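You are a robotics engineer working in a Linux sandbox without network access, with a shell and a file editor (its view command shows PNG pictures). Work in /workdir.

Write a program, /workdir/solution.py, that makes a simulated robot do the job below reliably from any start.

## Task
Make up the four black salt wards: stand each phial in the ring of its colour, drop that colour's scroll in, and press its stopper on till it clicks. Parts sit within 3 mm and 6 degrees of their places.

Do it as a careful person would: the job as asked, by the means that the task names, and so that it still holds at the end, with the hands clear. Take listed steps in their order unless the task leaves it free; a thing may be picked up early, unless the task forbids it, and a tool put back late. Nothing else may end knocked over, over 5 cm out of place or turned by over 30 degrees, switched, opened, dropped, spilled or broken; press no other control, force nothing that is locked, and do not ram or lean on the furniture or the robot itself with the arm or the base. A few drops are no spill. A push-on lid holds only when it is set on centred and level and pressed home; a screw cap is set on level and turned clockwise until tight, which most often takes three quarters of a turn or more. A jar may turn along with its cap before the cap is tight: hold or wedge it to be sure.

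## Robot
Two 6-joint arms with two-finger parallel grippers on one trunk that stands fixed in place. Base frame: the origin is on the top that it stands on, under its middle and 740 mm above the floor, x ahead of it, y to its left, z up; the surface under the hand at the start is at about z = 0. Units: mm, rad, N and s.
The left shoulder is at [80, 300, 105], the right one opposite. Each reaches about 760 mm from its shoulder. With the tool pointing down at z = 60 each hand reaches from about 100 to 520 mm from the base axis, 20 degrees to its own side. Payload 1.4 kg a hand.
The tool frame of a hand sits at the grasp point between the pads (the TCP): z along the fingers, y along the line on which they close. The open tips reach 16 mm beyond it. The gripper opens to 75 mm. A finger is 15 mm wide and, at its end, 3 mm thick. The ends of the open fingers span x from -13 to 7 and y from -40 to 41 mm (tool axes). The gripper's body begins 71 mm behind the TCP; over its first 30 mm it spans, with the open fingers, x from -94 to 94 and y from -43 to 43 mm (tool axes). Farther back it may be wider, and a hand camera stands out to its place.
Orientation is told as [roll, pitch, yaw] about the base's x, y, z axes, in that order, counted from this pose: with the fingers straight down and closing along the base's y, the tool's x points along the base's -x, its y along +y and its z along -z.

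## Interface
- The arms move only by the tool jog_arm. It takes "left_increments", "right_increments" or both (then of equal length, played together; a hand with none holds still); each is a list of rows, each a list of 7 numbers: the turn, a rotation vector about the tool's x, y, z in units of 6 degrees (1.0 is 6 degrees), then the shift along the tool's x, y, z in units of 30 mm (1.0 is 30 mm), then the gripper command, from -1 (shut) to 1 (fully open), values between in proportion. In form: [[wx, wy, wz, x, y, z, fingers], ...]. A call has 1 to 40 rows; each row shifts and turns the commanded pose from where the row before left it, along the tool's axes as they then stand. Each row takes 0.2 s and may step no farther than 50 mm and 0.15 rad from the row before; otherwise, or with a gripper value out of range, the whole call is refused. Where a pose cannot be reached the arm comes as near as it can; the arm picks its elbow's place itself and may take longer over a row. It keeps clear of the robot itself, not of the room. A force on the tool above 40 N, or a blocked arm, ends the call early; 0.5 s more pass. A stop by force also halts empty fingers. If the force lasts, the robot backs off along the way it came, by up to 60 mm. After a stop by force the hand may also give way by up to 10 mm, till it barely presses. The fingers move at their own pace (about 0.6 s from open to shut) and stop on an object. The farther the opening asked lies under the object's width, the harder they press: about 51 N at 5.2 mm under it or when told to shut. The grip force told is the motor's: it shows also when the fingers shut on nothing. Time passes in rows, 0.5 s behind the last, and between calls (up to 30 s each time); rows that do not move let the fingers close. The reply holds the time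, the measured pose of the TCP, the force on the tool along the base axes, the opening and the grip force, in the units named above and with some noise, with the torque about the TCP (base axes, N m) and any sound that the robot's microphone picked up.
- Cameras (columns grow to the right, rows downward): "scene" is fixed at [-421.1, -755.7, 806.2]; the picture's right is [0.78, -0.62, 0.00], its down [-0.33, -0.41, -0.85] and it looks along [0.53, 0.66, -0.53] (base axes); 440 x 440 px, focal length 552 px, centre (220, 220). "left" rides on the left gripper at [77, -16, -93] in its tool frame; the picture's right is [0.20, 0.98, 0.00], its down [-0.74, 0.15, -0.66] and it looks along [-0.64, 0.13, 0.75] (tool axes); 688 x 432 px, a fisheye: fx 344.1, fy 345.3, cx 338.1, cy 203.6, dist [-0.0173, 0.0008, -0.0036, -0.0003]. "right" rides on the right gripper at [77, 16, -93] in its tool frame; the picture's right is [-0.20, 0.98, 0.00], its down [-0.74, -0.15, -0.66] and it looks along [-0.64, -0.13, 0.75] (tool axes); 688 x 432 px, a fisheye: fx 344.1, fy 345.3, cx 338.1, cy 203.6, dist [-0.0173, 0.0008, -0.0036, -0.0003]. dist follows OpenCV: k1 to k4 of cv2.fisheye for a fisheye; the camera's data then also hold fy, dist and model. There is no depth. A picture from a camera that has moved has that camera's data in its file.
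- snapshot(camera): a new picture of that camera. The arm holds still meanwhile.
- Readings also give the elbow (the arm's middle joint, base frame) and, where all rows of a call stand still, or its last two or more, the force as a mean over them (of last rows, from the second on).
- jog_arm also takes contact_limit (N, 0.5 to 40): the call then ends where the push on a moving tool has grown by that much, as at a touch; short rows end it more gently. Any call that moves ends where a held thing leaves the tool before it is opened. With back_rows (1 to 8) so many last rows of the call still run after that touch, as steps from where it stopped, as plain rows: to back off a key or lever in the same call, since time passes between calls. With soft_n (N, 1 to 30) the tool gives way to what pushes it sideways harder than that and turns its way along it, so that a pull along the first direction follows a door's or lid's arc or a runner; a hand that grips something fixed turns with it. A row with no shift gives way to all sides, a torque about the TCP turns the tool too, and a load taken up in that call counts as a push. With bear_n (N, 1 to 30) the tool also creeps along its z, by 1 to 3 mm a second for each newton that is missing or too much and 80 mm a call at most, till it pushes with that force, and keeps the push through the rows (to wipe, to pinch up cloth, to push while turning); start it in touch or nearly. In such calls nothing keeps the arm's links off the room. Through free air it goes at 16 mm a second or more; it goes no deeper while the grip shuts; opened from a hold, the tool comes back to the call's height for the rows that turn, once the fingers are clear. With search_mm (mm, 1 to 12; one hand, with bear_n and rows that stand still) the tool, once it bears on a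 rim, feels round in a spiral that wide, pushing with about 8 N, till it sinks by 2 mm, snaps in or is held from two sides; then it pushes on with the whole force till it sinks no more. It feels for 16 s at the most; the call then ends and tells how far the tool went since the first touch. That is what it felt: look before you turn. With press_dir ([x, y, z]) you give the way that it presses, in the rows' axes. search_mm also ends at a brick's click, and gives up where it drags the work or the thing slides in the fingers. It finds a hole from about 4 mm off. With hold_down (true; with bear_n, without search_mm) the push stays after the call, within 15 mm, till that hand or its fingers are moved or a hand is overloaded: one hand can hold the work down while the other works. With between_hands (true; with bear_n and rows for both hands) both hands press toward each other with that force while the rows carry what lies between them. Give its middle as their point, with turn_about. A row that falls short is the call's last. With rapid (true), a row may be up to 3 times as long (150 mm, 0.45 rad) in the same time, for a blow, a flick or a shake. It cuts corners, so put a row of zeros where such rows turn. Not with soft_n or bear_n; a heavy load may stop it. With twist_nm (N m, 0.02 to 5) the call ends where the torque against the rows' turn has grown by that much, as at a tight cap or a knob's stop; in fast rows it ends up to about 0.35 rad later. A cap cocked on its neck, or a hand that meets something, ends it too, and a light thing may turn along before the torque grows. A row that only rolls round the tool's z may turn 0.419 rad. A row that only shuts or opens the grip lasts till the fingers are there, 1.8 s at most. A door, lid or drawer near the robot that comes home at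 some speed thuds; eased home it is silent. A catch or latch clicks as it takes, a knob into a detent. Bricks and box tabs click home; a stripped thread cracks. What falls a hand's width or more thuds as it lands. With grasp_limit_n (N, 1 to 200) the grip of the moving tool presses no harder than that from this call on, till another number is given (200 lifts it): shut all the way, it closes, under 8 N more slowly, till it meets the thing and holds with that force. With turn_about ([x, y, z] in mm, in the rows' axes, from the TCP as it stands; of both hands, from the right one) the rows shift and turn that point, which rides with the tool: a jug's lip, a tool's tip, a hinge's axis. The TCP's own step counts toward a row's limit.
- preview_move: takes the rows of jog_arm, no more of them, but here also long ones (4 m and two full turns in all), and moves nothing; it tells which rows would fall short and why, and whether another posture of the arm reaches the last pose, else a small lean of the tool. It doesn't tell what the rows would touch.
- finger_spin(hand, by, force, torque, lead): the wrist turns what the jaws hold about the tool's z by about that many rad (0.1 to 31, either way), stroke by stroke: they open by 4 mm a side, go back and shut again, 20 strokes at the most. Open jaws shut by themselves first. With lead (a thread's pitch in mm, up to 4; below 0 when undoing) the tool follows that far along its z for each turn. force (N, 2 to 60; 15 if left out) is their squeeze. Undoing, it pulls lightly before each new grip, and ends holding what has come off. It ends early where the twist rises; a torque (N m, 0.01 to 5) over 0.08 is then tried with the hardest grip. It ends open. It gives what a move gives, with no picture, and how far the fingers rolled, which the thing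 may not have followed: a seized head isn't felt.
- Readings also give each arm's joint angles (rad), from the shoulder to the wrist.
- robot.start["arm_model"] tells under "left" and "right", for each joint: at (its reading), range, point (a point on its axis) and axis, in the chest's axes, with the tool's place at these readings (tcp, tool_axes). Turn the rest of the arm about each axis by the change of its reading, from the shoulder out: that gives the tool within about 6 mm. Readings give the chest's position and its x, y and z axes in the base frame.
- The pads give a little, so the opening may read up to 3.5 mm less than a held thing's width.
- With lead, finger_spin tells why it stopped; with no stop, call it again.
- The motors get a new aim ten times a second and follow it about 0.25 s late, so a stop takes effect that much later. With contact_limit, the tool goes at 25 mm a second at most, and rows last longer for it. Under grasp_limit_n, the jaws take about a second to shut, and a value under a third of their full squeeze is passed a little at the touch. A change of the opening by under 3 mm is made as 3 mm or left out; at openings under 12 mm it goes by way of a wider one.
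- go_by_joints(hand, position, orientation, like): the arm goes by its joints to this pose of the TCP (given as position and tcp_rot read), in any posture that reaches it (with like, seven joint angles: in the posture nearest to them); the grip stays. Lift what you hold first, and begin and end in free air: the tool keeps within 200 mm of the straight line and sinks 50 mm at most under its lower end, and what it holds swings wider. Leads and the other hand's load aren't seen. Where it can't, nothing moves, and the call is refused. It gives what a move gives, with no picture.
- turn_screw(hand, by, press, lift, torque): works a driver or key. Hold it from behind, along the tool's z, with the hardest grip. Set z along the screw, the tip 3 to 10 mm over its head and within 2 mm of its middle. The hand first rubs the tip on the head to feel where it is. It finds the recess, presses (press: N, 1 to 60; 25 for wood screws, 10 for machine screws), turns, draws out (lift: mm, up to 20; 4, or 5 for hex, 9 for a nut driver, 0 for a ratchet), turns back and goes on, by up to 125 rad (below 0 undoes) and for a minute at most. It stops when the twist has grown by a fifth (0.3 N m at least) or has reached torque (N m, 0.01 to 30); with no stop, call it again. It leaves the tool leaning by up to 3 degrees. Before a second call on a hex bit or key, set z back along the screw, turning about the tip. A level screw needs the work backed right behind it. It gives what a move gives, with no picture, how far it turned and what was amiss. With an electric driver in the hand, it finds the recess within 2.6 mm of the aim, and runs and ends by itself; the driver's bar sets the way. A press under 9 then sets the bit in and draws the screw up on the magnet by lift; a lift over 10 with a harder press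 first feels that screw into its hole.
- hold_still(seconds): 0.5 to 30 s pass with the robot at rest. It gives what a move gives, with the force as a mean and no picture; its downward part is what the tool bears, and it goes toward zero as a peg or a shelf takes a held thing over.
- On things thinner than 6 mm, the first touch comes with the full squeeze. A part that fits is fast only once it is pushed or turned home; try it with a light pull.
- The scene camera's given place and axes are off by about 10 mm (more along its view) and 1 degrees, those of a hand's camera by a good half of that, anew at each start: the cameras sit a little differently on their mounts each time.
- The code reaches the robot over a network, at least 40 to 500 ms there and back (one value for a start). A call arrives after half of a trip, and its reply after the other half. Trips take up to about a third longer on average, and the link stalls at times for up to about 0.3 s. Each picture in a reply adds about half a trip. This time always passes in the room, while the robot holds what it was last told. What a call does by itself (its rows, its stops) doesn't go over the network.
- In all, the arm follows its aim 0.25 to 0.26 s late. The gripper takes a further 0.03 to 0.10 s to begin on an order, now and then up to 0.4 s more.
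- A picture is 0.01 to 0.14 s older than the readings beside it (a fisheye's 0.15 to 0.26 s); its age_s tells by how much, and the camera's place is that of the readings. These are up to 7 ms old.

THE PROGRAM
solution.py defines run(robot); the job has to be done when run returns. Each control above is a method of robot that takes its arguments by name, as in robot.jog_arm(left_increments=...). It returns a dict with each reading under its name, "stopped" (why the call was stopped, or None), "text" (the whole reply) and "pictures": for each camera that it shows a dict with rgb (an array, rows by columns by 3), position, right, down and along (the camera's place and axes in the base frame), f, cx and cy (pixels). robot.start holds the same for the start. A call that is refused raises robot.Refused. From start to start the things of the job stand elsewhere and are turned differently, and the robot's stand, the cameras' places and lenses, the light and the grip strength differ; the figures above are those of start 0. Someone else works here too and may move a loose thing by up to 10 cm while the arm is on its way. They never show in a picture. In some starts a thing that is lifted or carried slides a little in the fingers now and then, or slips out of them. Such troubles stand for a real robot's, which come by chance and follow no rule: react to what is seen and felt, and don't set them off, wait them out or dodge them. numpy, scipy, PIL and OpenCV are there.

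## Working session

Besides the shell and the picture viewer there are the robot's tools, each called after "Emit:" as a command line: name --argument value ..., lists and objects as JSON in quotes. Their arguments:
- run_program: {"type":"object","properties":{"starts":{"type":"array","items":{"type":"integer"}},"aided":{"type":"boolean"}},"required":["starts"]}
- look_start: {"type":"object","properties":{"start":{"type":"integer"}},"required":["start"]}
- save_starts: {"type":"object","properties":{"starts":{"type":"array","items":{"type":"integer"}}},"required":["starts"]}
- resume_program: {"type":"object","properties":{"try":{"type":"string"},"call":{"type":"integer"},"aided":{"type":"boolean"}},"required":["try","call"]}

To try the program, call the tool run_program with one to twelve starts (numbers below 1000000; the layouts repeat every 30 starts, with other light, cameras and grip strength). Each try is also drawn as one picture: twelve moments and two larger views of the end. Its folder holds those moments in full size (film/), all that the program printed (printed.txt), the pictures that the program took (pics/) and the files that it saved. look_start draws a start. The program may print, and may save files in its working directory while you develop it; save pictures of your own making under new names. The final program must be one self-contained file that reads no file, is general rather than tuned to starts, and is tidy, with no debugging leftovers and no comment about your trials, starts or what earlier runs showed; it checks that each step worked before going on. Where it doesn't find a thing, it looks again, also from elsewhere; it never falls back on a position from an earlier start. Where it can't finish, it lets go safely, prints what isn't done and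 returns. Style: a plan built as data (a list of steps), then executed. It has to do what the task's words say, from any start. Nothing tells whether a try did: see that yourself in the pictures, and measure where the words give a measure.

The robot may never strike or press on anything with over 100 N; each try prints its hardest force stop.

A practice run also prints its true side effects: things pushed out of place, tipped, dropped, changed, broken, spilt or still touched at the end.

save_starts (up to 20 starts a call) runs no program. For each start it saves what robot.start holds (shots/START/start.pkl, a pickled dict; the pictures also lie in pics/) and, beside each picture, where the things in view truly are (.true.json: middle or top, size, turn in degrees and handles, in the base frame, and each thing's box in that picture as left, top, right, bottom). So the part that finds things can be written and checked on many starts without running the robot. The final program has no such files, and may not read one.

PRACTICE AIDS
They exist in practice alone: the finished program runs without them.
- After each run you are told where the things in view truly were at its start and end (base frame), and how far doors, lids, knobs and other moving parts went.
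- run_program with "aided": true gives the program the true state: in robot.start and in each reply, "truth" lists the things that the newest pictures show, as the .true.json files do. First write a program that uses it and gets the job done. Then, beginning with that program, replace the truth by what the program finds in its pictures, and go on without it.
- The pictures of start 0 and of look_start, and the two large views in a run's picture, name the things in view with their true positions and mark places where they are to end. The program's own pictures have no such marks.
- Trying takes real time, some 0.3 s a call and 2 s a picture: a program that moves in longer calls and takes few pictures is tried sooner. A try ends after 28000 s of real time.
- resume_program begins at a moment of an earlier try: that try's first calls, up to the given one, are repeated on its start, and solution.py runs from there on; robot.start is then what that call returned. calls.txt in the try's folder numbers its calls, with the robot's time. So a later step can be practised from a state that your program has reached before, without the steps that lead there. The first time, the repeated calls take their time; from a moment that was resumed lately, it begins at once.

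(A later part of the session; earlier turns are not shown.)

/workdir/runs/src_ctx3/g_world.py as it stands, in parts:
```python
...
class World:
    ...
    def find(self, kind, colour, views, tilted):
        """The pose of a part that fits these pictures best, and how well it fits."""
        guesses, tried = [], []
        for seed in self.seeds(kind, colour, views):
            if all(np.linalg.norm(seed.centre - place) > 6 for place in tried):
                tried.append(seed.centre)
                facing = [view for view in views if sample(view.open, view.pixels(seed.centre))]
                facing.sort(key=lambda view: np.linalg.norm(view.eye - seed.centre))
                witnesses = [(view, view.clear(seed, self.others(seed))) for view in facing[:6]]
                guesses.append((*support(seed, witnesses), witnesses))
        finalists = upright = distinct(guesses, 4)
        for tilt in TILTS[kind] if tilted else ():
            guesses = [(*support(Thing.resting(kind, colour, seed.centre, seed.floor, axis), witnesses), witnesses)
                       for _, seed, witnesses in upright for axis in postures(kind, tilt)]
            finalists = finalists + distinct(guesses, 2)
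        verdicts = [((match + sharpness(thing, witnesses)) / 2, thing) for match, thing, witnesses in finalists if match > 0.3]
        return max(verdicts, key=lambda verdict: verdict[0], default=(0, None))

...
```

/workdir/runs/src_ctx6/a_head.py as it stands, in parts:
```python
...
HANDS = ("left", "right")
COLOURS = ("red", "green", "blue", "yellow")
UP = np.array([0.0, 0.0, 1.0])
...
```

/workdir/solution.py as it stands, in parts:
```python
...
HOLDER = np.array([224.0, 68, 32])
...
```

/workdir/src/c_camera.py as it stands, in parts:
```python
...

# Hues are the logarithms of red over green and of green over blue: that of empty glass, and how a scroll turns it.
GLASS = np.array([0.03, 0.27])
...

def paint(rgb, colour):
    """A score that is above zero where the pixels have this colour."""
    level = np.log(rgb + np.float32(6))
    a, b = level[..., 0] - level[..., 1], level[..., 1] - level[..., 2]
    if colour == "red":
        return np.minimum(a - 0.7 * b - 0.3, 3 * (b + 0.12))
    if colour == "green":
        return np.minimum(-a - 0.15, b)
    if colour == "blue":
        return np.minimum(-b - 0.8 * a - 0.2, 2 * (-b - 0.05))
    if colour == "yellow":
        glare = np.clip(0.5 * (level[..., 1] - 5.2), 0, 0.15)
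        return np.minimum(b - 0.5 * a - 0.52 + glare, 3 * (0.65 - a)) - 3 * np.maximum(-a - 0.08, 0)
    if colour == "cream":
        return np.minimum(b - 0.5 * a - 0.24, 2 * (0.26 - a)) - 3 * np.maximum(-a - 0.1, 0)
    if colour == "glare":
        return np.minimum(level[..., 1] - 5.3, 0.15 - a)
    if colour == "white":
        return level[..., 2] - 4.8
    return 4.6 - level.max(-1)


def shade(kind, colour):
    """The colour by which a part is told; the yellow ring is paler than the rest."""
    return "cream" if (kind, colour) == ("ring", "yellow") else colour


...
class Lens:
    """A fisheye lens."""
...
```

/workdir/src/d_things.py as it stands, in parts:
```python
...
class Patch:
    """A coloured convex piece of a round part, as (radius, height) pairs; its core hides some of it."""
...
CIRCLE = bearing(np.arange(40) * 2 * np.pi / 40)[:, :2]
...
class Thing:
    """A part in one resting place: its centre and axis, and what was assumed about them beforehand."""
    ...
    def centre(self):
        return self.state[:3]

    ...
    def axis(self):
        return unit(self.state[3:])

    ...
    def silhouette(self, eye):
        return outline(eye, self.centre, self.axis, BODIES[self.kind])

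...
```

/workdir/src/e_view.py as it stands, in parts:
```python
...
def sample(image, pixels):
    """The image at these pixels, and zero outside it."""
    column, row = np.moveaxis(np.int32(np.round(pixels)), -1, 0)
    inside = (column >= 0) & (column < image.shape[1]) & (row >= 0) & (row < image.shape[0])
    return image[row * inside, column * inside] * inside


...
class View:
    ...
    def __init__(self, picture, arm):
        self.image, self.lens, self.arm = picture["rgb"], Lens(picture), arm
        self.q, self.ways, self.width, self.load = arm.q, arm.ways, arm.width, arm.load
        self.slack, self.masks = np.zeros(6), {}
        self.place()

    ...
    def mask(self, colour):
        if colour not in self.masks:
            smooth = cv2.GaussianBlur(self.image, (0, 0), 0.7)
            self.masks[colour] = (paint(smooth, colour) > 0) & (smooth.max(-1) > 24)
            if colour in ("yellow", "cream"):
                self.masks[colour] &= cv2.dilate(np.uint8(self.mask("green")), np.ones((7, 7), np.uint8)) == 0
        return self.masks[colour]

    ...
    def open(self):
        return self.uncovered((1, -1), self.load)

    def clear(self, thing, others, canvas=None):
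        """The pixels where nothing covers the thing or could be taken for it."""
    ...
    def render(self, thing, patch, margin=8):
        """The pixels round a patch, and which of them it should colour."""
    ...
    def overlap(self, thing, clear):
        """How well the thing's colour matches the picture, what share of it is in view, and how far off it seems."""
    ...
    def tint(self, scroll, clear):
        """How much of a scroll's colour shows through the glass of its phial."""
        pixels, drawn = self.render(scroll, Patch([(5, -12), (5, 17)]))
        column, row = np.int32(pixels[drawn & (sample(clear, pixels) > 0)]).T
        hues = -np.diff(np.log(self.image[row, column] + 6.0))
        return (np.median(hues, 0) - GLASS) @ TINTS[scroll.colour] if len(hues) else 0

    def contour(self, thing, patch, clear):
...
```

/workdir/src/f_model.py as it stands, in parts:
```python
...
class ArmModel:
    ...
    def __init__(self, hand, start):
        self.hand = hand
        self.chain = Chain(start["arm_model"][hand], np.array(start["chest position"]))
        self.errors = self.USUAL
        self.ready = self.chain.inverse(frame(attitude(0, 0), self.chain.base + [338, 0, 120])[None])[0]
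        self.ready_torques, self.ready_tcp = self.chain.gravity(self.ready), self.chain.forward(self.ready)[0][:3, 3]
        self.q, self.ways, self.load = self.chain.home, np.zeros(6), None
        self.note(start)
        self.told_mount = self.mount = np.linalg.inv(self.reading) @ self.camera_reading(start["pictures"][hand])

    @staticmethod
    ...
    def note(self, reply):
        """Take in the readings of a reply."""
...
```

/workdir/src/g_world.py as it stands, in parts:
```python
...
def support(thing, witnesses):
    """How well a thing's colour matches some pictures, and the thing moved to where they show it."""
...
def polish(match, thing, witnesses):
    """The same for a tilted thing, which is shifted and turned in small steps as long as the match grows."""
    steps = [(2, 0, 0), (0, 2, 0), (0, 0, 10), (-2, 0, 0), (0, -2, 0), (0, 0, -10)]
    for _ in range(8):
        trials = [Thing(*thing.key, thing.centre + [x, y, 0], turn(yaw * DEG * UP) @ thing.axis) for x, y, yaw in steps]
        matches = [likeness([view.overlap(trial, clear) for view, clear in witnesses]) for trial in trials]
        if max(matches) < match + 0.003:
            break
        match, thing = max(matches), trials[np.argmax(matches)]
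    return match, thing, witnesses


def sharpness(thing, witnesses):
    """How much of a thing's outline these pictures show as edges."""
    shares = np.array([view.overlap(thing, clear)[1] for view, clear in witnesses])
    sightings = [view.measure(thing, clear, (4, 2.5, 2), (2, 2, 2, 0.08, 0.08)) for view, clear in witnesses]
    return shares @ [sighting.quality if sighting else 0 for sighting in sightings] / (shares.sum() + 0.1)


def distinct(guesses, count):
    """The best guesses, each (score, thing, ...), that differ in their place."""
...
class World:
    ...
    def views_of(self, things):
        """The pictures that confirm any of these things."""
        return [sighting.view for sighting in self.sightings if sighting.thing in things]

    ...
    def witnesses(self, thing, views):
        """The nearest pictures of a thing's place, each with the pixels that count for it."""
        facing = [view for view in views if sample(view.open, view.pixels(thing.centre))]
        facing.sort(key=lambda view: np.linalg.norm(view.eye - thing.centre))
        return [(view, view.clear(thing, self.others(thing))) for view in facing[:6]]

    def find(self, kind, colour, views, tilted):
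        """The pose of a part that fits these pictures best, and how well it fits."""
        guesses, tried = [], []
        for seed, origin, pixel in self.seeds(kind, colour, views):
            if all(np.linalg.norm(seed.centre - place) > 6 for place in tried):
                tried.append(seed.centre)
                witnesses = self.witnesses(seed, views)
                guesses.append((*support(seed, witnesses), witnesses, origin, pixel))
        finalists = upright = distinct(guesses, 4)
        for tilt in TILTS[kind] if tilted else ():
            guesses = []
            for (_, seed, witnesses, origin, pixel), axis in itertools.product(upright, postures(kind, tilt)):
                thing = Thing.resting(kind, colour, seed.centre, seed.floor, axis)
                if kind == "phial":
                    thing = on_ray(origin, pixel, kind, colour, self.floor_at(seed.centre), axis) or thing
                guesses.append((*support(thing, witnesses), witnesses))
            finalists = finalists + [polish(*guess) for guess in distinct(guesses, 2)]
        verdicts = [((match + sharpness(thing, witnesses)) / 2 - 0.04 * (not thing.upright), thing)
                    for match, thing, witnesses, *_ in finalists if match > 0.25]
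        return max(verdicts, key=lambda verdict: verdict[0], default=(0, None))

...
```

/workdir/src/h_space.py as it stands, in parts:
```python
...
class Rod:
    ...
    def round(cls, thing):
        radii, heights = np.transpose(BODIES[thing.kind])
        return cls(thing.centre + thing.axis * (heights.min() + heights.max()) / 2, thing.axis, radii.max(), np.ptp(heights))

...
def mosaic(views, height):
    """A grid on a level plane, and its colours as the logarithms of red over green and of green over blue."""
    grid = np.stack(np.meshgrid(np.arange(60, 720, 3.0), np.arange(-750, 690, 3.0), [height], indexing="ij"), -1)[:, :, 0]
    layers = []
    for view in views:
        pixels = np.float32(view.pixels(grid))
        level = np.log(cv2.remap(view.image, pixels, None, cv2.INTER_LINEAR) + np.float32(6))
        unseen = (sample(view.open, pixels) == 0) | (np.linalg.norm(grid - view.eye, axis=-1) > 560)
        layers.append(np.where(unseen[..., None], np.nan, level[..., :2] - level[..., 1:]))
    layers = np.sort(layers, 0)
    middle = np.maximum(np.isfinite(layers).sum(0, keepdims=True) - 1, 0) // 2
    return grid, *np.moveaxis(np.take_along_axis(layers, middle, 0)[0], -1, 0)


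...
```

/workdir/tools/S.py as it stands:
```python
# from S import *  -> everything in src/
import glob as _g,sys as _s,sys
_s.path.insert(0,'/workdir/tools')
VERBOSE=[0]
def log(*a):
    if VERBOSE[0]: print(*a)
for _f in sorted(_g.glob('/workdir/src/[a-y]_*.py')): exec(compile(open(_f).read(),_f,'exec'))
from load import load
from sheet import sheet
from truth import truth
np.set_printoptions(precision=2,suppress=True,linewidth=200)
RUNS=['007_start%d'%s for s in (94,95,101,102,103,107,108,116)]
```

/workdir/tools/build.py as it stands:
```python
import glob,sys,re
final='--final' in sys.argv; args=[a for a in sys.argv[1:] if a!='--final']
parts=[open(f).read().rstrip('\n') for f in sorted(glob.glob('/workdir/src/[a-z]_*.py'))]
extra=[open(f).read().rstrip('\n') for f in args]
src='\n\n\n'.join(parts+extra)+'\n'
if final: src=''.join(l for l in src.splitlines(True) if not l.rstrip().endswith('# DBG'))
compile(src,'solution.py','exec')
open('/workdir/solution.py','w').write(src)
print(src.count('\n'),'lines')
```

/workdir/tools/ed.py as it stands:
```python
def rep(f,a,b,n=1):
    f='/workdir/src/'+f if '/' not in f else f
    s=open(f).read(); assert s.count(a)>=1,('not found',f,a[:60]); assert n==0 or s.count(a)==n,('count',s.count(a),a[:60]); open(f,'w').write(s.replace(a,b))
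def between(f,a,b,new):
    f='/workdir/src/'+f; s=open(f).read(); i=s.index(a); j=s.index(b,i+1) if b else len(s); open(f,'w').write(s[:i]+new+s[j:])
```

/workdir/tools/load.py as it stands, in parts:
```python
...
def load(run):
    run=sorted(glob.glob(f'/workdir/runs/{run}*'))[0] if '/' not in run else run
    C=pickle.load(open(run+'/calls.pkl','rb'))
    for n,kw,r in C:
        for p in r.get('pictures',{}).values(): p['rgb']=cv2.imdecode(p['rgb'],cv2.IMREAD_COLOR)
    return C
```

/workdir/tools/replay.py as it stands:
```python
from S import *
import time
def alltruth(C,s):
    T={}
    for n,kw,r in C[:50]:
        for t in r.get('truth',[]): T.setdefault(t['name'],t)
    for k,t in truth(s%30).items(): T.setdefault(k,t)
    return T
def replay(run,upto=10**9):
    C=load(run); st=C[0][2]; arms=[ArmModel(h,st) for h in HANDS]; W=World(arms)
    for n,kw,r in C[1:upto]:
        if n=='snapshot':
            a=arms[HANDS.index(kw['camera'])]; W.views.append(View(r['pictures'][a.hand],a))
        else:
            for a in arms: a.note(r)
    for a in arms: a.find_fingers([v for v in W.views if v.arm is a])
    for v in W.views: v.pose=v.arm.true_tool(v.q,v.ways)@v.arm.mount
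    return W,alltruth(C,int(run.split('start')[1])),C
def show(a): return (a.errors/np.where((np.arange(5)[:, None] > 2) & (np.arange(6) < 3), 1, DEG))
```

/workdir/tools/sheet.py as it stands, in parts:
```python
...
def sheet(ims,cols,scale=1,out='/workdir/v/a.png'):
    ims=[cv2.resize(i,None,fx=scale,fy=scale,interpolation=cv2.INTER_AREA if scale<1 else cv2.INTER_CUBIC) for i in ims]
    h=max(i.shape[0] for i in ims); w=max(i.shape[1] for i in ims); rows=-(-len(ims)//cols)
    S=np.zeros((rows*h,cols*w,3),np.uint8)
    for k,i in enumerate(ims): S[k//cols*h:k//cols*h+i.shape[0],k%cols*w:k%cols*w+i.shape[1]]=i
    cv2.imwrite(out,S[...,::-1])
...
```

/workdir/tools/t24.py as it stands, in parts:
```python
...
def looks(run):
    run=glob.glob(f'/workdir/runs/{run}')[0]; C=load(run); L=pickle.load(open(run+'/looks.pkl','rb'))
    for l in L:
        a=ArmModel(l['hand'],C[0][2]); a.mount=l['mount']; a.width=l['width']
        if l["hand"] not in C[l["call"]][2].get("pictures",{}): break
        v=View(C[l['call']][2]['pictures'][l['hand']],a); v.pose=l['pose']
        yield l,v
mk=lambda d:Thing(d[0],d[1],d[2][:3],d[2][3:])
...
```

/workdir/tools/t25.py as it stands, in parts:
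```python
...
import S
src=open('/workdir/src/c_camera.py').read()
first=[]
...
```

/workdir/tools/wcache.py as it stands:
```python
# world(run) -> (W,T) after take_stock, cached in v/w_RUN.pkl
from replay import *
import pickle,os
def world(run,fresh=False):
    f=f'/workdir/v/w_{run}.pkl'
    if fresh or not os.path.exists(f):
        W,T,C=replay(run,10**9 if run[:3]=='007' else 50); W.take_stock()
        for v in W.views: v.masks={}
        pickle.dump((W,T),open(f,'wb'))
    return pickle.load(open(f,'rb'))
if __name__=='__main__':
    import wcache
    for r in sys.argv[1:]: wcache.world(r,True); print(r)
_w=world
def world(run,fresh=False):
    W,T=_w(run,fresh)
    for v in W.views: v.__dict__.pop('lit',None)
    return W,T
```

```bash
cd /workdir/tools && cat > e1.py <<'E'
from ed import *
between('c_camera.py','# Hues are the','def paint','''# Hues of the wooden table top and of empty glass, and how a scroll behind the glass turns its hue.
WOOD, GLASS = np.array([0.26, 0.37]), np.array([0.0, 0.23])
TINTS = {"red": (1, -0.2), "green": (-0.8, 0.6), "blue": (-0.3, -0.95), "yellow": (0.1, 1)}


def hues(rgb):
    """The logarithms of red over green and of green over blue."""
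    return -np.diff(np.log(rgb + np.float32(6)))


def white_balance(image):
    """A table of levels that takes a camera's colour cast out, judged by its picture of the table top."""
    pixels = cv2.GaussianBlur(image, (0, 0), 2).reshape(-1, 3)
    casts = hues(pixels[(pixels.max(1) > 100) & (pixels.max(1) < 235)]) - WOOD
    casts = np.vstack([casts[abs(casts).max(1) < 0.28], np.zeros((2000, 2))])
    redder, yellower = np.clip(np.median(casts[casts[:, 0] >= np.median(casts[:, 0])], 0), -0.15, 0.15)
    levels = np.arange(256.0)[None, :, None]
    gains = np.exp(np.array([-redder, 0, yellower]) * (1 - (levels / 255) ** 6))
    return np.uint8(np.clip((levels + 6) * gains - 5.5, 0, 255))


''')
rep('e_view.py','''self.image, self.lens, self.arm = picture["rgb"], Lens(picture), arm''','''self.image, self.lens, self.arm = cv2.LUT(picture["rgb"], arm.balance), Lens(picture), arm''')
rep('e_view.py','''        hues = -np.diff(np.log(self.image[row, column] + 6.0))
        return (np.median(hues, 0) - GLASS) @ TINTS[scroll.colour] if len(hues) else 0
''','''        return (np.median(hues(self.image[row, column]), 0) - GLASS) @ TINTS[scroll.colour] if len(row) else 0
''')
rep('f_model.py','''        self.note(start)
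''','''        self.note(start)
        self.balance = white_balance(start["pictures"][hand]["rgb"])
''')
rep('h_space.py','''        level = np.log(cv2.remap(view.image, pixels, None, cv2.INTER_LINEAR) + np.float32(6))
''','')
rep('h_space.py','''level[..., :2] - level[..., 1:]''','''hues(cv2.remap(view.image, pixels, None, cv2.INTER_LINEAR))''')
rep('h_space.py','''"""A grid on a level plane, and its colours as the logarithms of red over green and of green over blue."""''','''"""A grid on a level plane, and the two hues of its points."""''')
rep('g_world.py','''    """The same for a tilted thing, which is shifted and turned in small steps as long as the match grows."""
    steps = [(2, 0, 0), (0, 2, 0), (0, 0, 10), (-2, 0, 0), (0, -2, 0), (0, 0, -10)]
''','''    """Shift and turn a thing in small steps as long as its match grows."""
    steps = [(2, 0, 0), (0, 2, 0), (-2, 0, 0), (0, -2, 0)] + [(0, 0, 10), (0, 0, -10)] * int(abs(thing.axis[2]) < 0.9)
''')
rep('g_world.py','''        finalists = upright = distinct(guesses, 4)
''','''        upright = distinct(guesses, 4)
        finalists = [polish(*guess[:3]) for guess in upright]
''')
rep('g_world.py','finalists = finalists + [polish(*guess) for guess in distinct(guesses, 2)]','finalists += [polish(*guess) for guess in distinct(guesses, 2)]')
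rep('g_world.py','for match, thing, witnesses, *_ in finalists','for match, thing, witnesses in finalists')
E
python3 e1.py; cat > t43.py <<'E'
from S import *
import pickle
for s in range(40):
    st=pickle.load(open(f'/workdir/shots/{s}/start.pkl','rb'))
    print(s,*[white_balance(st['pictures'][h]['rgb'])[0,120] for h in HANDS],end=' | ')
E
python3 t43.py; echo
export OMP_NUM_THREADS=1
(python3 t12.py 007_start94 007_start95 007_start101 007_start102 007_start103 015_start12 015_start5 015_start8 014_start3 > ../v/o1 2>&1 &
python3 t12.py 007_start107 007_start108 007_start116 015_start1 015_start17 015_start18 014_start13 014_start20 014_start4 >../v/o2 2>&1 & wait); cat ../v/o1 ../v/o2
```

```text
0 [115 120 124] [112 120 126] | 1 [109 120 128] [119 120 125] | 2 [123 120 121] [113 120 129] | 3 [116 120 129] [111 120 130] | 4 [120 120 124] [117 120 124] | 5 [116 120 125] [118 120 124] | 6 [121 120 121] [126 120 117] | 7 [120 120 119] [121 120 122] | 8 [121 120 126] [117 120 129] | 9 [124 120 112] [120 120 114] | 10 [128 120 121] [117 120 123] | 11 [123 120 121] [114 120 128] | 12 [119 120 128] [115 120 127] | 13 [111 120 134] [113 120 130] | 14 [115 120 130] [115 120 127] | 15 [121 120 122] [119 120 122] | 16 [122 120 122] [116 120 119] | 17 [110 120 129] [105 120 128] | 18 [124 120 121] [111 120 127] | 19 [114 120 131] [117 120 130] | 20 [123 120 117] [117 120 120] | 21 [114 120 133] [125 120 120] | 22 [118 120 122] [123 120 122] | 23 [115 120 126] [124 120 121] | 24 [113 120 128] [114 120 124] | 25 [112 120 127] [121 120 120] | 26 [119 120 126] [110 120 134] | 27 [114 120 129] [112 120 126] | 28 [116 120 124] [112 120 125] | 29 [125 120 123] [122 120 126] | 30 [122 120 119] [120 120 116] | 31 [115 120 128] [108 120 134] | 32 [114 120 131] [109 120 136] | 33 [121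 120 120] [114 120 123] | 34 [124 120 121] [115 120 130] | 35 [120 120 124] [114 120 129] | 36 [113 120 127] [112 120 125] | 37 [120 120 123] [113 120 128] | 38 [118 120 125] [117 120 125] | 39 [120 120 126] [115 120 130] | 
007_start94 57.0s 115 misfit [1.47 2.83 5.86] gauge [-1.38  1.62  0.1 ]
007_start95 64.6s 112 misfit [1.65 3.23 6.86] gauge [-2.16  1.2  -0.18]
   green stopper 0.62 [ 0.9 -0.2  0. ] n 4 tilt 132 131
007_start101 64.6s 107 misfit [1.59 3.34 6.87] gauge [-1.35  1.1   0.13]
007_start102 48.4s 104 misfit [1.27 2.84 6.36] gauge [-2.21  0.12  0.87]
   yellow phial 0.7 [-0.8  1.  -0.2] n 4 tilt 0 0
007_start103 67.0s 108 misfit [1.41 2.83 5.57] gauge [-1.28 -0.74  0.32]
015_start12 80.1s 112 misfit [ 2.01  4.32 14.03] gauge [-2.08 -0.65 -1.25]
   green phial 0.65 [ 0.4  0.1 -0. ] n 8 tilt 0 0
Traceback (most recent call last):
  File "/workdir/tools/t12.py", line 24, in <module>
    if th.score<.7 or abs(e).max()>(2.5 if k[0]!="phial" else 6) or abs(tilt-t.get('tilt',0))>6: print('  ',th,round(th.score,2),e.round(1),'n',sum(s.thing is th for s in S),'tilt %.0f'%tilt,t.get('tilt'))
       ^^^^^^^^
AttributeError: 'Thing' object has no attribute 'score'
007_start107 51.0s 111 misfit [1.62 3.97 7.93] gauge [-1.31  1.57 -0.42]
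007_start108 58.0s 107 misfit [1.53 2.76 7.37] gauge [-1.95  1.77 -0.42]
007_start116 57.5s 117 misfit [1.43 3.31 9.12] gauge [-1.99  0.36 -0.56]
   yellow stopper 0.94 [ 1.3 -3.  -0.6] n 7 tilt 1 0
015_start1 59.0s 113 misfit [1.47 3.04 8.86] gauge [-2.21  2.34 -0.32]
015_start17 49.1s 111 misfit [1.65 3.08 9.27] gauge [-1.27  1.39 -0.58]
015_start18 59.4s 113 misfit [1.54 2.8  8.61] gauge [-2.29  2.45 -0.4 ]
014_start13 67.6s 109 misfit [1.68 3.69 4.8 ] gauge [-1.27  0.14  0.66]
014_start20 54.3s 112 misfit [1.58 2.99 6.42] gauge [-1.45 -0.02 -0.03]
014_start4 63.4s 112 misfit [ 1.36  4.07 15.59] gauge [-0.99 -0.04 -0.41]
   yellow ring 0.48 [0. 0. 0.] n 2 tilt 0 None
   yellow scroll 0.67 [ 1.1 -1.4 -0.3] n 9 tilt 0 0
```

```bash
cd /workdir/tools && sed -i 's/if th.score<.7/th.score=getattr(th,"score",0)\n        if th.score<.7/' t12.py && export OMP_NUM_THREADS=1 && (python3 wcache.py 015_start12 015_start8 & python3 wcache.py 014_start4 007_start103 & wait) && cat > t44.py <<'E'
from wcache import *
ims=[]
for run in ('015_start12','014_start4','015_start8','007_start103'):
  W,T=world(run)
  t=W.things['ring','yellow']
  w=W.witnesses(t,W.views); m,u=support(t,w)
  print(run,t.state.round(1),u.centre.round(1),round(m,2),round(sharpness(t,w),2),round(sharpness(u,w),2),[np.round(v.overlap(t,c)[:2],2).tolist() for v,c in w])
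  for v,cl in w:
    x=v.pixels(t.centre); xx=tuple(map(float,x)); a=cv2.resize(cv2.getRectSubPix(v.image,(100,60),xx),None,fx=2,fy=2); m=cv2.resize(cv2.getRectSubPix(np.uint8(v.mask('cream'))*155+np.uint8(v.lit)*100,(100,60),xx),None,fx=2,fy=2)[...,None].repeat(3,2)
    ims.append(np.vstack([a[::-1,::-1],m[::-1,::-1]]))
    p=np.int32(v.pixels(t.centre+18*np.c_[CIRCLE,np.zeros(40)])); p=p[(p>0).all(1)&(p<[688,432]).all(1)]; px=v.image[p[:,1],p[:,0]]; 
    p=np.int32(v.pixels(t.centre+26*np.c_[CIRCLE,np.zeros(40)])); p=p[(p>0).all(1)&(p<[688,432]).all(1)]; px2=v.image[p[:,1],p[:,0]]
    print('   ',np.median(px,0),np.median(hues(px),0),'around',np.median(px2,0),np.median(hues(px2),0))
sheet(ims,6)
E
rm -f ../v/a.png; python3 t44.py
```

```text
014_start4
007_start103
015_start12
015_start8
015_start12 [ 387.8 -187.    31.9    0.     0.     1. ] [ 387.7 -185.8   31.9] 0.38 0.57 0.57 [[0.9, 1.0], [0.25, 0.51], [0.9, 0.73], [0.0, 0.78], [0.2, 1.0], [0.3, 1.0]]
    [254.5 235.5 124.5] [0.07 0.61] around [213.5 207.  191.5] [0.03 0.08]
    [224.  221.  181.5] [0.01 0.19] around [206. 205. 196.] [0.01 0.05]
    [237. 226. 152.] [0.05 0.39] around [209. 206. 193.] [0.02 0.06]
    [255.  249.5 198. ] [0.02 0.22] around [239. 233. 221.] [0.02 0.05]
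    [221.  218.5 169. ] [0.01 0.25] around [204. 202. 190.] [0.01 0.05]
    [218. 215. 164.] [0.01 0.26] around [201.5 200.  188. ] [0.01 0.06]
014_start4 [332.3 146.6  32.    0.   -0.    1. ] [332.  147.6  32. ] 0.39 0.56 0.56 [[0.86, 1.0], [0.0, 1.0], [0.0, 1.0], [0.66, 1.0], [0.49, 1.0], [0.43, 0.63]]
    [255.  228.   88.5] [0.11 0.9 ] around [199. 195. 180.] [0.02 0.08]
    [255. 255. 223.] [0.   0.13] around [255. 255. 255.] [0. 0.]
    [255.  255.  216.5] [0.   0.16] around [255. 255. 255.] [0. 0.]
    [255. 249. 128.] [0.02 0.65] around [217. 218. 204.] [-0.    0.06]
    [254. 248. 150.] [0.02 0.47] around [220. 220. 201.] [0.   0.08]
    [255. 252. 175.] [0.01 0.36] around [230. 229. 211.] [0.   0.07]
015_start8 [434.  145.1  31.7   0.   -0.    1. ] [435.5 145.   31.7] 0.57 0.72 0.71 [[0.71, 0.64], [0.72, 1.0], [0.31, 1.0], [0.54, 1.0], [0.82, 1.0], [0.78, 1.0]]
    [253.  251.5 185. ] [0.  0.3] around [233. 232. 223.] [0.   0.04]
    [254. 253. 187.] [0.01 0.29] around [234. 233. 223.] [0.   0.04]
    [254.  254.  196.5] [0.   0.25] around [247. 249. 235.] [-0.    0.05]
    [255.  255.  191.5] [0.   0.27] around [244.  245.  232.5] [-0.    0.05]
    [236. 233. 164.] [0.01 0.34] around [214.  214.  204.5] [0.   0.04]
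    [236. 233. 166.] [0.01 0.33] around [214.  214.  205.5] [0.   0.04]
007_start103 [ 357.  -138.6   32.     0.    -0.     1. ] [ 357.  -138.6   32. ] 0.62 0.97 0.97 [[0.55, 1.0], [0.77, 1.0], [0.74, 1.0], [0.57, 0.67], [0.6, 1.0], [0.56, 1.0]]
    [162.  122.5  24.5] [0.27 1.44] around [103.5 101.   87. ] [0.03 0.14]
    [187.5 146.   30. ] [0.24 1.42] around [119. 118. 103.] [0.01 0.13]
    [255. 205.  63.] [0.21 1.11] around [172.  169.5 152.5] [0.02 0.1 ]
    [218. 180.  44.] [0.19 1.31] around [146. 145. 129.] [0.01 0.11]
    [221. 213. 125.] [0.04 0.51] around [186. 186. 171.] [0.   0.08]
    [235.  222.  123.5] [0.06 0.56] around [192.  191.  175.5] [0.01 0.08]
```

View /workdir/v/a.png

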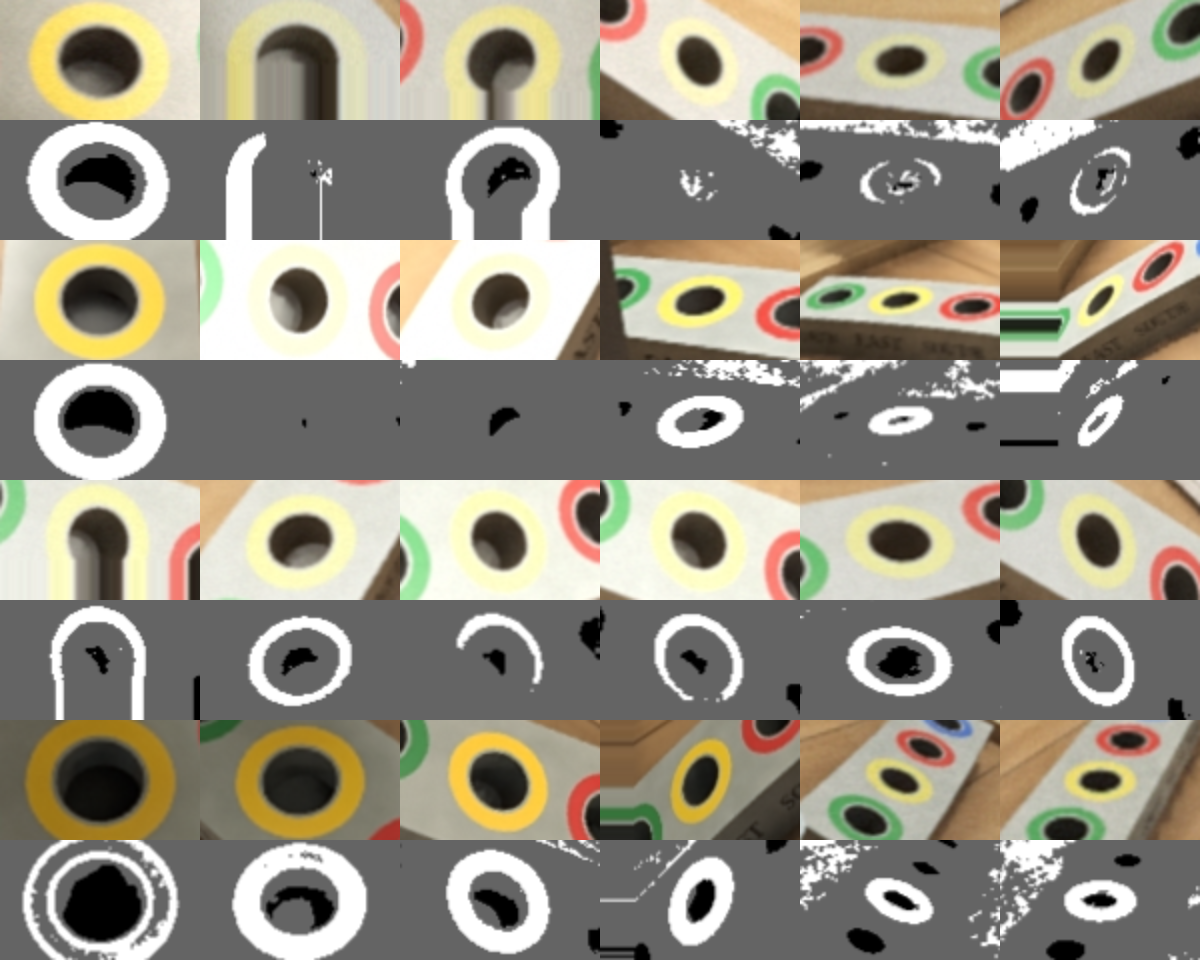

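```bash
cd /workdir/tools && cat > e1.py <<'E'
from ed import *
between('c_camera.py','def paint(','def shade(','''def paint(rgb, colour):
    """A score that is above zero where the pixels have this colour."""
    level = np.log(rgb + np.float32(6))
    a, b = np.moveaxis(-np.diff(level), -1, 0)
    bleached = np.clip(0.5 * (level[..., 1] - 5.2), 0, 0.15)
    if colour == "red":
        return np.minimum(a - 0.7 * b - 0.3, 3 * (b + 0.12))
    if colour == "green":
        return np.minimum(-a - 0.15, b)
    if colour == "blue":
        return np.minimum(-b - 0.8 * a - 0.2, 2 * (-b - 0.05))
    if colour == "yellow":
        return np.minimum(b - 0.5 * a - 0.52 + bleached, 3 * (0.65 - a)) - 3 * np.maximum(-a - 0.08, 0)
    if colour == "cream":
        return b - 1.8 * np.maximum(a, 0) - 0.24 + 0.85 * bleached - 3 * np.maximum(-a - 0.08, 0)
    if colour == "glare":
        return np.minimum(level[..., 1] - 5.3, 0.15 - a)
    if colour == "white":
        return level[..., 2] - 4.8
    return 4.6 - level.max(-1)


''')
E
python3 e1.py; rm -f ../v/a.png; python3 t44.py | grep -v "^   "
```

```text
015_start12 [ 387.8 -187.    31.9    0.     0.     1. ] [ 387.8 -187.    31.9] 0.84 0.86 0.86 [[0.91, 1.0], [0.78, 0.51], [0.93, 0.73], [0.88, 0.78], [0.82, 1.0], [0.83, 1.0]]
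014_start4 [332.3 146.6  32.    0.   -0.    1. ] [332.3 146.6  32. ] 0.64 0.59 0.59 [[0.89, 1.0], [0.57, 1.0], [0.74, 1.0], [0.62, 1.0], [0.5, 1.0], [0.51, 0.63]]
015_start8 [434.  145.1  31.7   0.   -0.    1. ] [434.  145.1  31.7] 0.84 0.86 0.86 [[0.88, 0.64], [0.83, 1.0], [0.84, 1.0], [0.82, 1.0], [0.89, 1.0], [0.88, 1.0]]
007_start103 [ 357.  -138.6   32.     0.    -0.     1. ] [ 357.  -138.6   32. ] 0.76 0.97 0.97 [[0.91, 1.0], [0.87, 1.0], [0.89, 1.0], [0.66, 0.67], [0.65, 1.0], [0.62, 1.0]]
```

View /workdir/v/a.png

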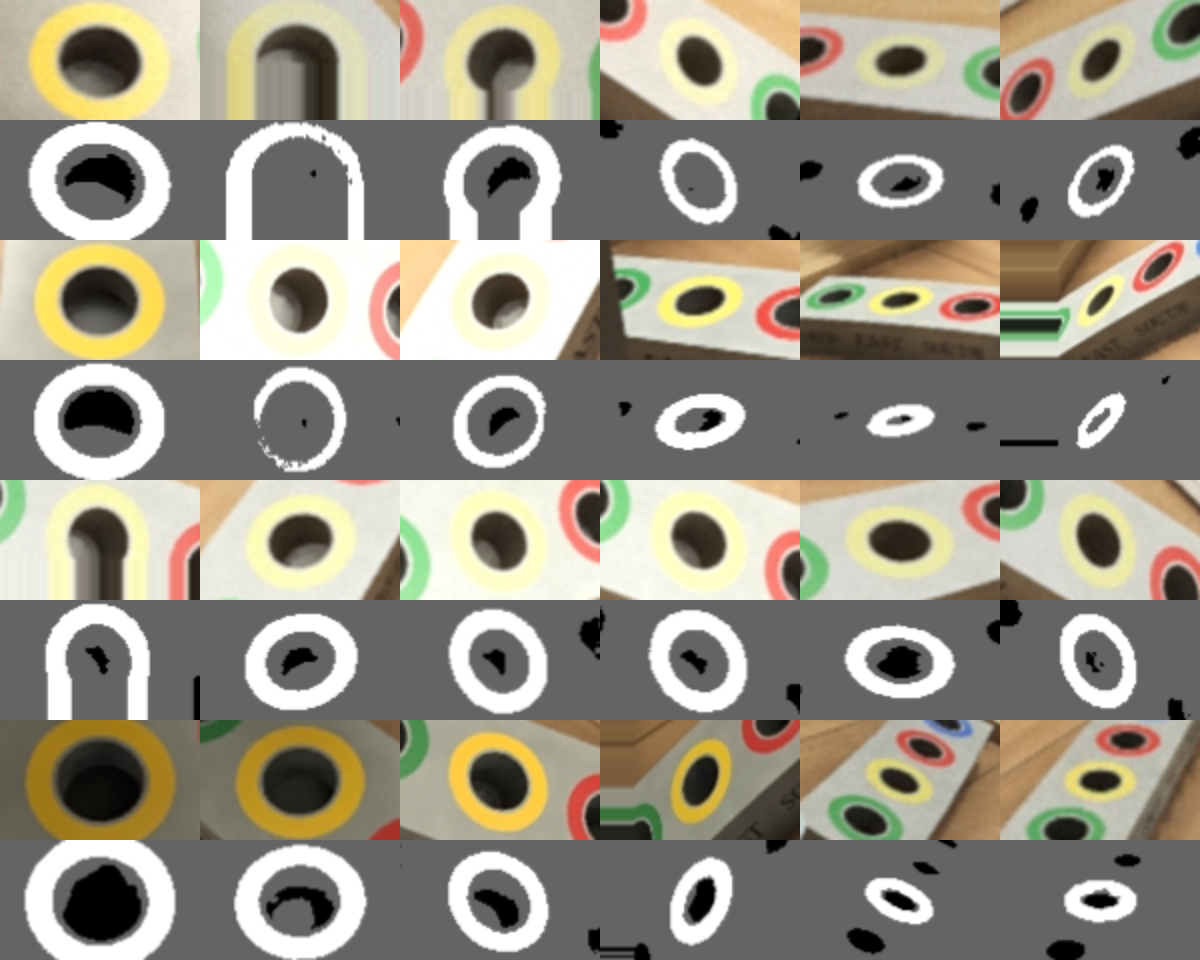

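```bash
cd /workdir/tools; grep -l "tint\|GLASS" *.py; cat t24.py; cat post.py | head -50; cat rec.py
```

```text
# load check on recorded looks
from S import *
import pickle,glob,time
class A: pass
def looks(run):
    run=glob.glob(f'/workdir/runs/{run}')[0]; C=load(run); L=pickle.load(open(run+'/looks.pkl','rb'))
    for l in L:
        a=ArmModel(l['hand'],C[0][2]); a.mount=l['mount']; a.width=l['width']
        if l["hand"] not in C[l["call"]][2].get("pictures",{}): break
        v=View(C[l['call']][2]['pictures'][l['hand']],a); v.pose=l['pose']
        yield l,v
mk=lambda d:Thing(d[0],d[1],d[2][:3],d[2][3:])
if __name__=='__main__':
  rng=np.random.default_rng(0)
  for run in sys.argv[1:]:
    prev=None
    for l,v in looks(run):
        if not l['before']: prev=None; continue
        prev=prev or mk(l['before'])
        v.load=prev; VERBOSE[0]=1; print(run,l['view'],prev,end=''); r=v.find_load(); VERBOSE[0]=0
        if r is None: print('  NONE'); continue
        prev=r
        if l['view']%2: continue
        x,z,an=rng.uniform(-4,4),rng.uniform(-8,8),rng.uniform(-20,20)*DEG
        v.load=r.carried(frame(turn([0,an,0]),PAD+[x,0,z])@frame(position=-PAD)); t=time.time(); s=v.find_load()
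        print('        perturbed',None if s is None else (s.state-r.state),'%.1fs'%(time.time()-t))
# post.py RUN : replay a run's own solution.py on its recorded replies; dump per-look state to RUN/looks.pkl
import sys,pickle,glob,os,numpy as np
sys.path.insert(0,'/workdir/tools')
from load import load
run=glob.glob(f'/workdir/runs/{sys.argv[1]}')[0]; C=load(run)
src=open(sys.argv[2] if len(sys.argv)>2 else '/workdir/solution.py').read(); G={}; exec(compile(src,'sol','exec'),G)
class End(BaseException): pass
class Fake:
    start=C[0][2]; i=0; Refused=KeyError
    def __getattr__(s,name):
        def f(**kw):
            s.i+=1
            if s.i>=len(C) or C[s.i][0]!=name: raise End
            return C[s.i][2]
        return f
F=Fake(); G["log"]=G["print"]=lambda *a:None
class Rec(G['Recorder']):
    def _slim(s,r): return None
    def save(s): pass
G['Recorder']=Rec; L=[]; look=G['Job'].look
def spy(s,arm,*a,**k):
    before=arm.load
    try: return look(s,arm,*a,**k)
    finally:
        v=s.world.views[-1]; d=lambda t:t and (t.kind,t.colour,t.state.copy())
        L.append(dict(call=F.i,view=len(s.world.views)-1,hand=arm.hand,pose=v.pose,mount=arm.mount,width=arm.width,before=d(before),load=d(arm.load),things=[d(t) for t in s.world.things.values()]))
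G['Job'].look=spy
try: G['run'](F)
except End: print('ended at',F.i,len(C))
pickle.dump(L,open(run+'/looks.pkl','wb'))
import pickle as _pickle, time as _time
np.set_printoptions(precision=2, suppress=True, linewidth=200)
class Recorder:
    def __init__(self, robot):
        self._r = robot; self.start = robot.start; self.Refused = robot.Refused
        self.calls = [('start', {}, self._slim(robot.start))]
    def _slim(self, r):
        r = dict(r)
        r['pictures'] = {c: {**p, 'rgb': cv2.imencode('.png', p['rgb'])[1]} for c, p in r.get('pictures', {}).items()}
        return r
    def __getattr__(self, name):
        f = getattr(self._r, name)
        def call(**kw):
            r = f(**kw); self.calls.append((name, kw, self._slim(r))); return r
        return call
    def save(self):
        _pickle.dump(self.calls, open('calls.pkl', 'wb'))
def log(*a):
    with open('log.txt', 'a') as f: print(*a, file=f)
```

```bash
cd /workdir/tools && ls ../runs/01[45]_*/looks.pkl && cat > t45.py <<'E'
# tint of glass with / without scroll (recorded looks)
from t24 import *
import collections
R=collections.defaultdict(list)
for f in sorted(glob.glob('/workdir/runs/01[45]_*/looks.pkl')):
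    run=f.split('/')[-2]; rr=collections.defaultdict(list)
    for l,v in looks(run):
        T={(d[0],d[1]):mk(d) for d in l['things']}; v.load=l['load'] and mk(l['load'])
        for c in COLOURS:
            p=T.get(('phial',c)); r=T.get(('ring',c))
            if p is None or r is None or np.linalg.norm((p.centre-r.centre)[:2])>5: continue
            s=T.get(('scroll',c)); inside=s is not None and np.linalg.norm((p.centre-s.centre)[:2])<5
            if s is None and not (l['load'] and l['load'][:2]==('scroll',c)): continue
            h=Thing('scroll',c,p.centre+20*UP); clear=v.clear(h,[t for t in T.values() if t.key!=h.key])
            m,share,_=v.overlap(h,clear)
            if share<.25: continue
            px,dr=v.render(h,Patch([(5,-12),(5,17)])); col,row=np.int32(px[dr&(sample(clear,px)>0)]).T
            if len(row): R[c,inside].append((*np.median(hues(v.image[row,col]),0),m,v.tint(h,clear)))
for k in sorted(R):
    x=np.array(R[k]); print(k,len(x),'hue',np.median(x[:,:2],0),'match',np.percentile(x[:,2],[5,50,95]),'tint',np.percentile(x[:,3],[2,10,50,90,98]),'yes %.2f'%((x[:,2]>.3)|(x[:,3]>.12)).mean())
E
python3 t45.py
```

```text
../runs/014_start13/looks.pkl
../runs/014_start20/looks.pkl
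../runs/014_start3/looks.pkl
../runs/014_start4/looks.pkl
../runs/015_start1/looks.pkl
../runs/015_start12/looks.pkl
../runs/015_start17/looks.pkl
../runs/015_start18/looks.pkl
../runs/015_start5/looks.pkl
../runs/015_start8/looks.pkl
('blue', np.False_) 119 hue [-0.01  0.2 ] match [0.   0.   0.01] tint [-0.13 -0.1   0.04  0.12  0.14] yes 0.13
('blue', np.True_) 190 hue [-0.09 -0.22] match [0.17 0.7  0.89] tint [0.24 0.32 0.46 0.53 0.58] yes 1.00
('green', np.False_) 145 hue [-0.03  0.2 ] match [0.   0.   0.67] tint [-0.08 -0.05 -0.    0.07  0.17] yes 0.19
('green', np.True_) 349 hue [-0.23  0.39] match [0.   0.75 0.91] tint [0.03 0.05 0.3  0.39 0.44] yes 0.84
('red', np.False_) 108 hue [-0.02  0.17] match [0. 0. 0.] tint [-0.18 -0.11 -0.01  0.04  0.07] yes 0.00
('red', np.True_) 253 hue [0.57 0.19] match [0.54 0.75 0.87] tint [0.31 0.43 0.58 0.71 0.75] yes 1.00
('yellow', np.False_) 182 hue [-0.01  0.2 ] match [0. 0. 0.] tint [-0.14 -0.11 -0.03  0.03  0.11] yes 0.02
('yellow', np.True_) 224 hue [0.11 0.65] match [0.   0.73 0.88] tint [0.13 0.17 0.43 0.61 0.71] yes 1.00
```

```bash
cd /workdir/tools && sed -i 's/np.array(\[0.0, 0.23\])/np.array([-0.015, 0.195])/' ../src/c_camera.py && cat > t45.py <<'E'
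from t24 import *
import collections
ims=[]
for f in sorted(glob.glob('/workdir/runs/01[45]_*/looks.pkl')):
    run=f.split('/')[-2]; R=collections.defaultdict(list); n=collections.Counter()
    for l,v in looks(run):
        T={(d[0],d[1]):mk(d) for d in l['things']}; v.load=l['load'] and mk(l['load'])
        for c in ['green']:
            p=T.get(('phial',c)); r=T.get(('ring',c))
            if p is None or r is None or np.linalg.norm((p.centre-r.centre)[:2])>5: continue
            s=T.get(('scroll',c)); inside=bool(s is not None and np.linalg.norm((p.centre-s.centre)[:2])<5)
            if s is None and not (l['load'] and l['load'][:2]==('scroll',c)): continue
            h=Thing('scroll',c,p.centre+20*UP); clear=v.clear(h,[t for t in T.values() if t.key!=h.key])
            m,share,_=v.overlap(h,clear)
            if share<.25: continue
            t=v.tint(h,clear); yes=m>.3 or t>.12; R[inside].append(int(yes))
            if yes!=inside and n[inside]<2:
                n[inside]+=1; x=v.pixels(h.centre); a=cv2.resize(cv2.getRectSubPix(v.image,(75,90),tuple(map(float,x))),None,fx=2,fy=2)
                cv2.polylines(a,[np.int32((v.pixels(h.silhouette(v.eye))-x+[37,45])*2)],True,(0,0,255),1); a=a[::-1,::-1].copy(); cv2.putText(a,'%s %d %.2f %.2f'%(run[9:],inside,m,t),(2,12),0,.45,(255,0,0)); ims.append(a)
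    print(run,{k:''.join(map(str,x)) for k,x in R.items()})
sheet(ims,8)
E
rm -f ../v/a.png; python3 t45.py
```

```text
014_start13 {False: '0000100000', True: '111111111111111'}
014_start20 {False: '01000000', True: '1111111111111111111111'}
014_start3 {False: '0000110000', True: '111111111110'}
014_start4 {False: '000000', True: '1111111111111111011'}
015_start1 {False: '00000000', True: '11111'}
015_start12 {False: '000000000', True: '1111111111111111111111111111111111111111111111111101111111111111111111111111111111111111'}
015_start17 {False: '10111000011111111000000001111', True: '11111111111111111'}
015_start18 {False: '00000000000000000000000000000000000000111111', True: '111111110001011111000101111100010101100010001011111100010111110001011111100010111110001011111000101111100010111110001000'}
015_start5 {False: '0000110000', True: '111111111111111111111111111111'}
015_start8 {False: '00000000000', True: '111111111111111111011'}
```

View /workdir/v/a.png

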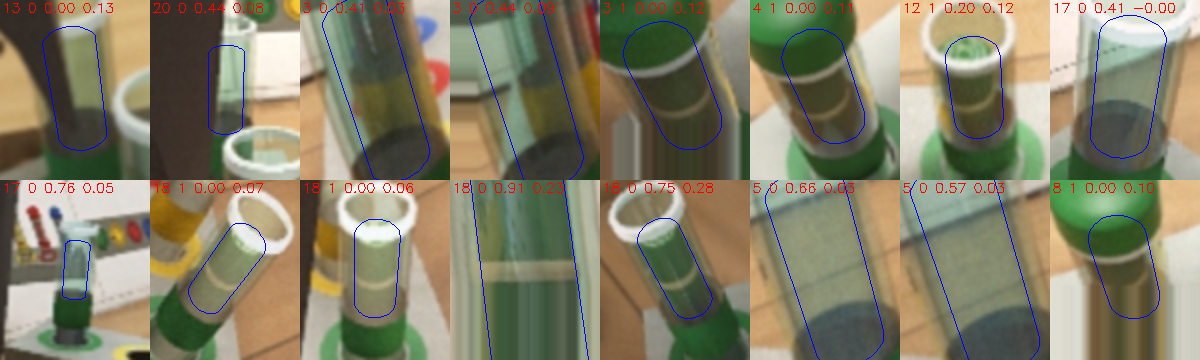

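```bash
cd /workdir/tools && cat > e1.py <<'E'
from ed import *
between('g_world.py','''            behind_glass = thing.kind''','''        return total''','''            if view in self.views_of([thing]):
                total += 1
            elif share > 0.25:
                tint = view.tint(thing, clear) if thing.kind == "scroll" and thing.floor > HOLDER[2] else 0
                total += 1 if match > 0.3 or tint > 0.11 else -int(tint < 0.04)
                log("   votes", thing, round(match, 2), round(share, 2), round(tint, 2))  # DBG
''')
E
python3 e1.py; cd ..; cp -r src runs/src_ctx7a; python3 tools/build.py tools/rec.py && cp solution.py runs/sol016.py && python3 -m pyflakes solution.py 2>&1 | head; python3 -c "import solution"
```

```text
2029 lines
python3.13: No module named pyflakes
```

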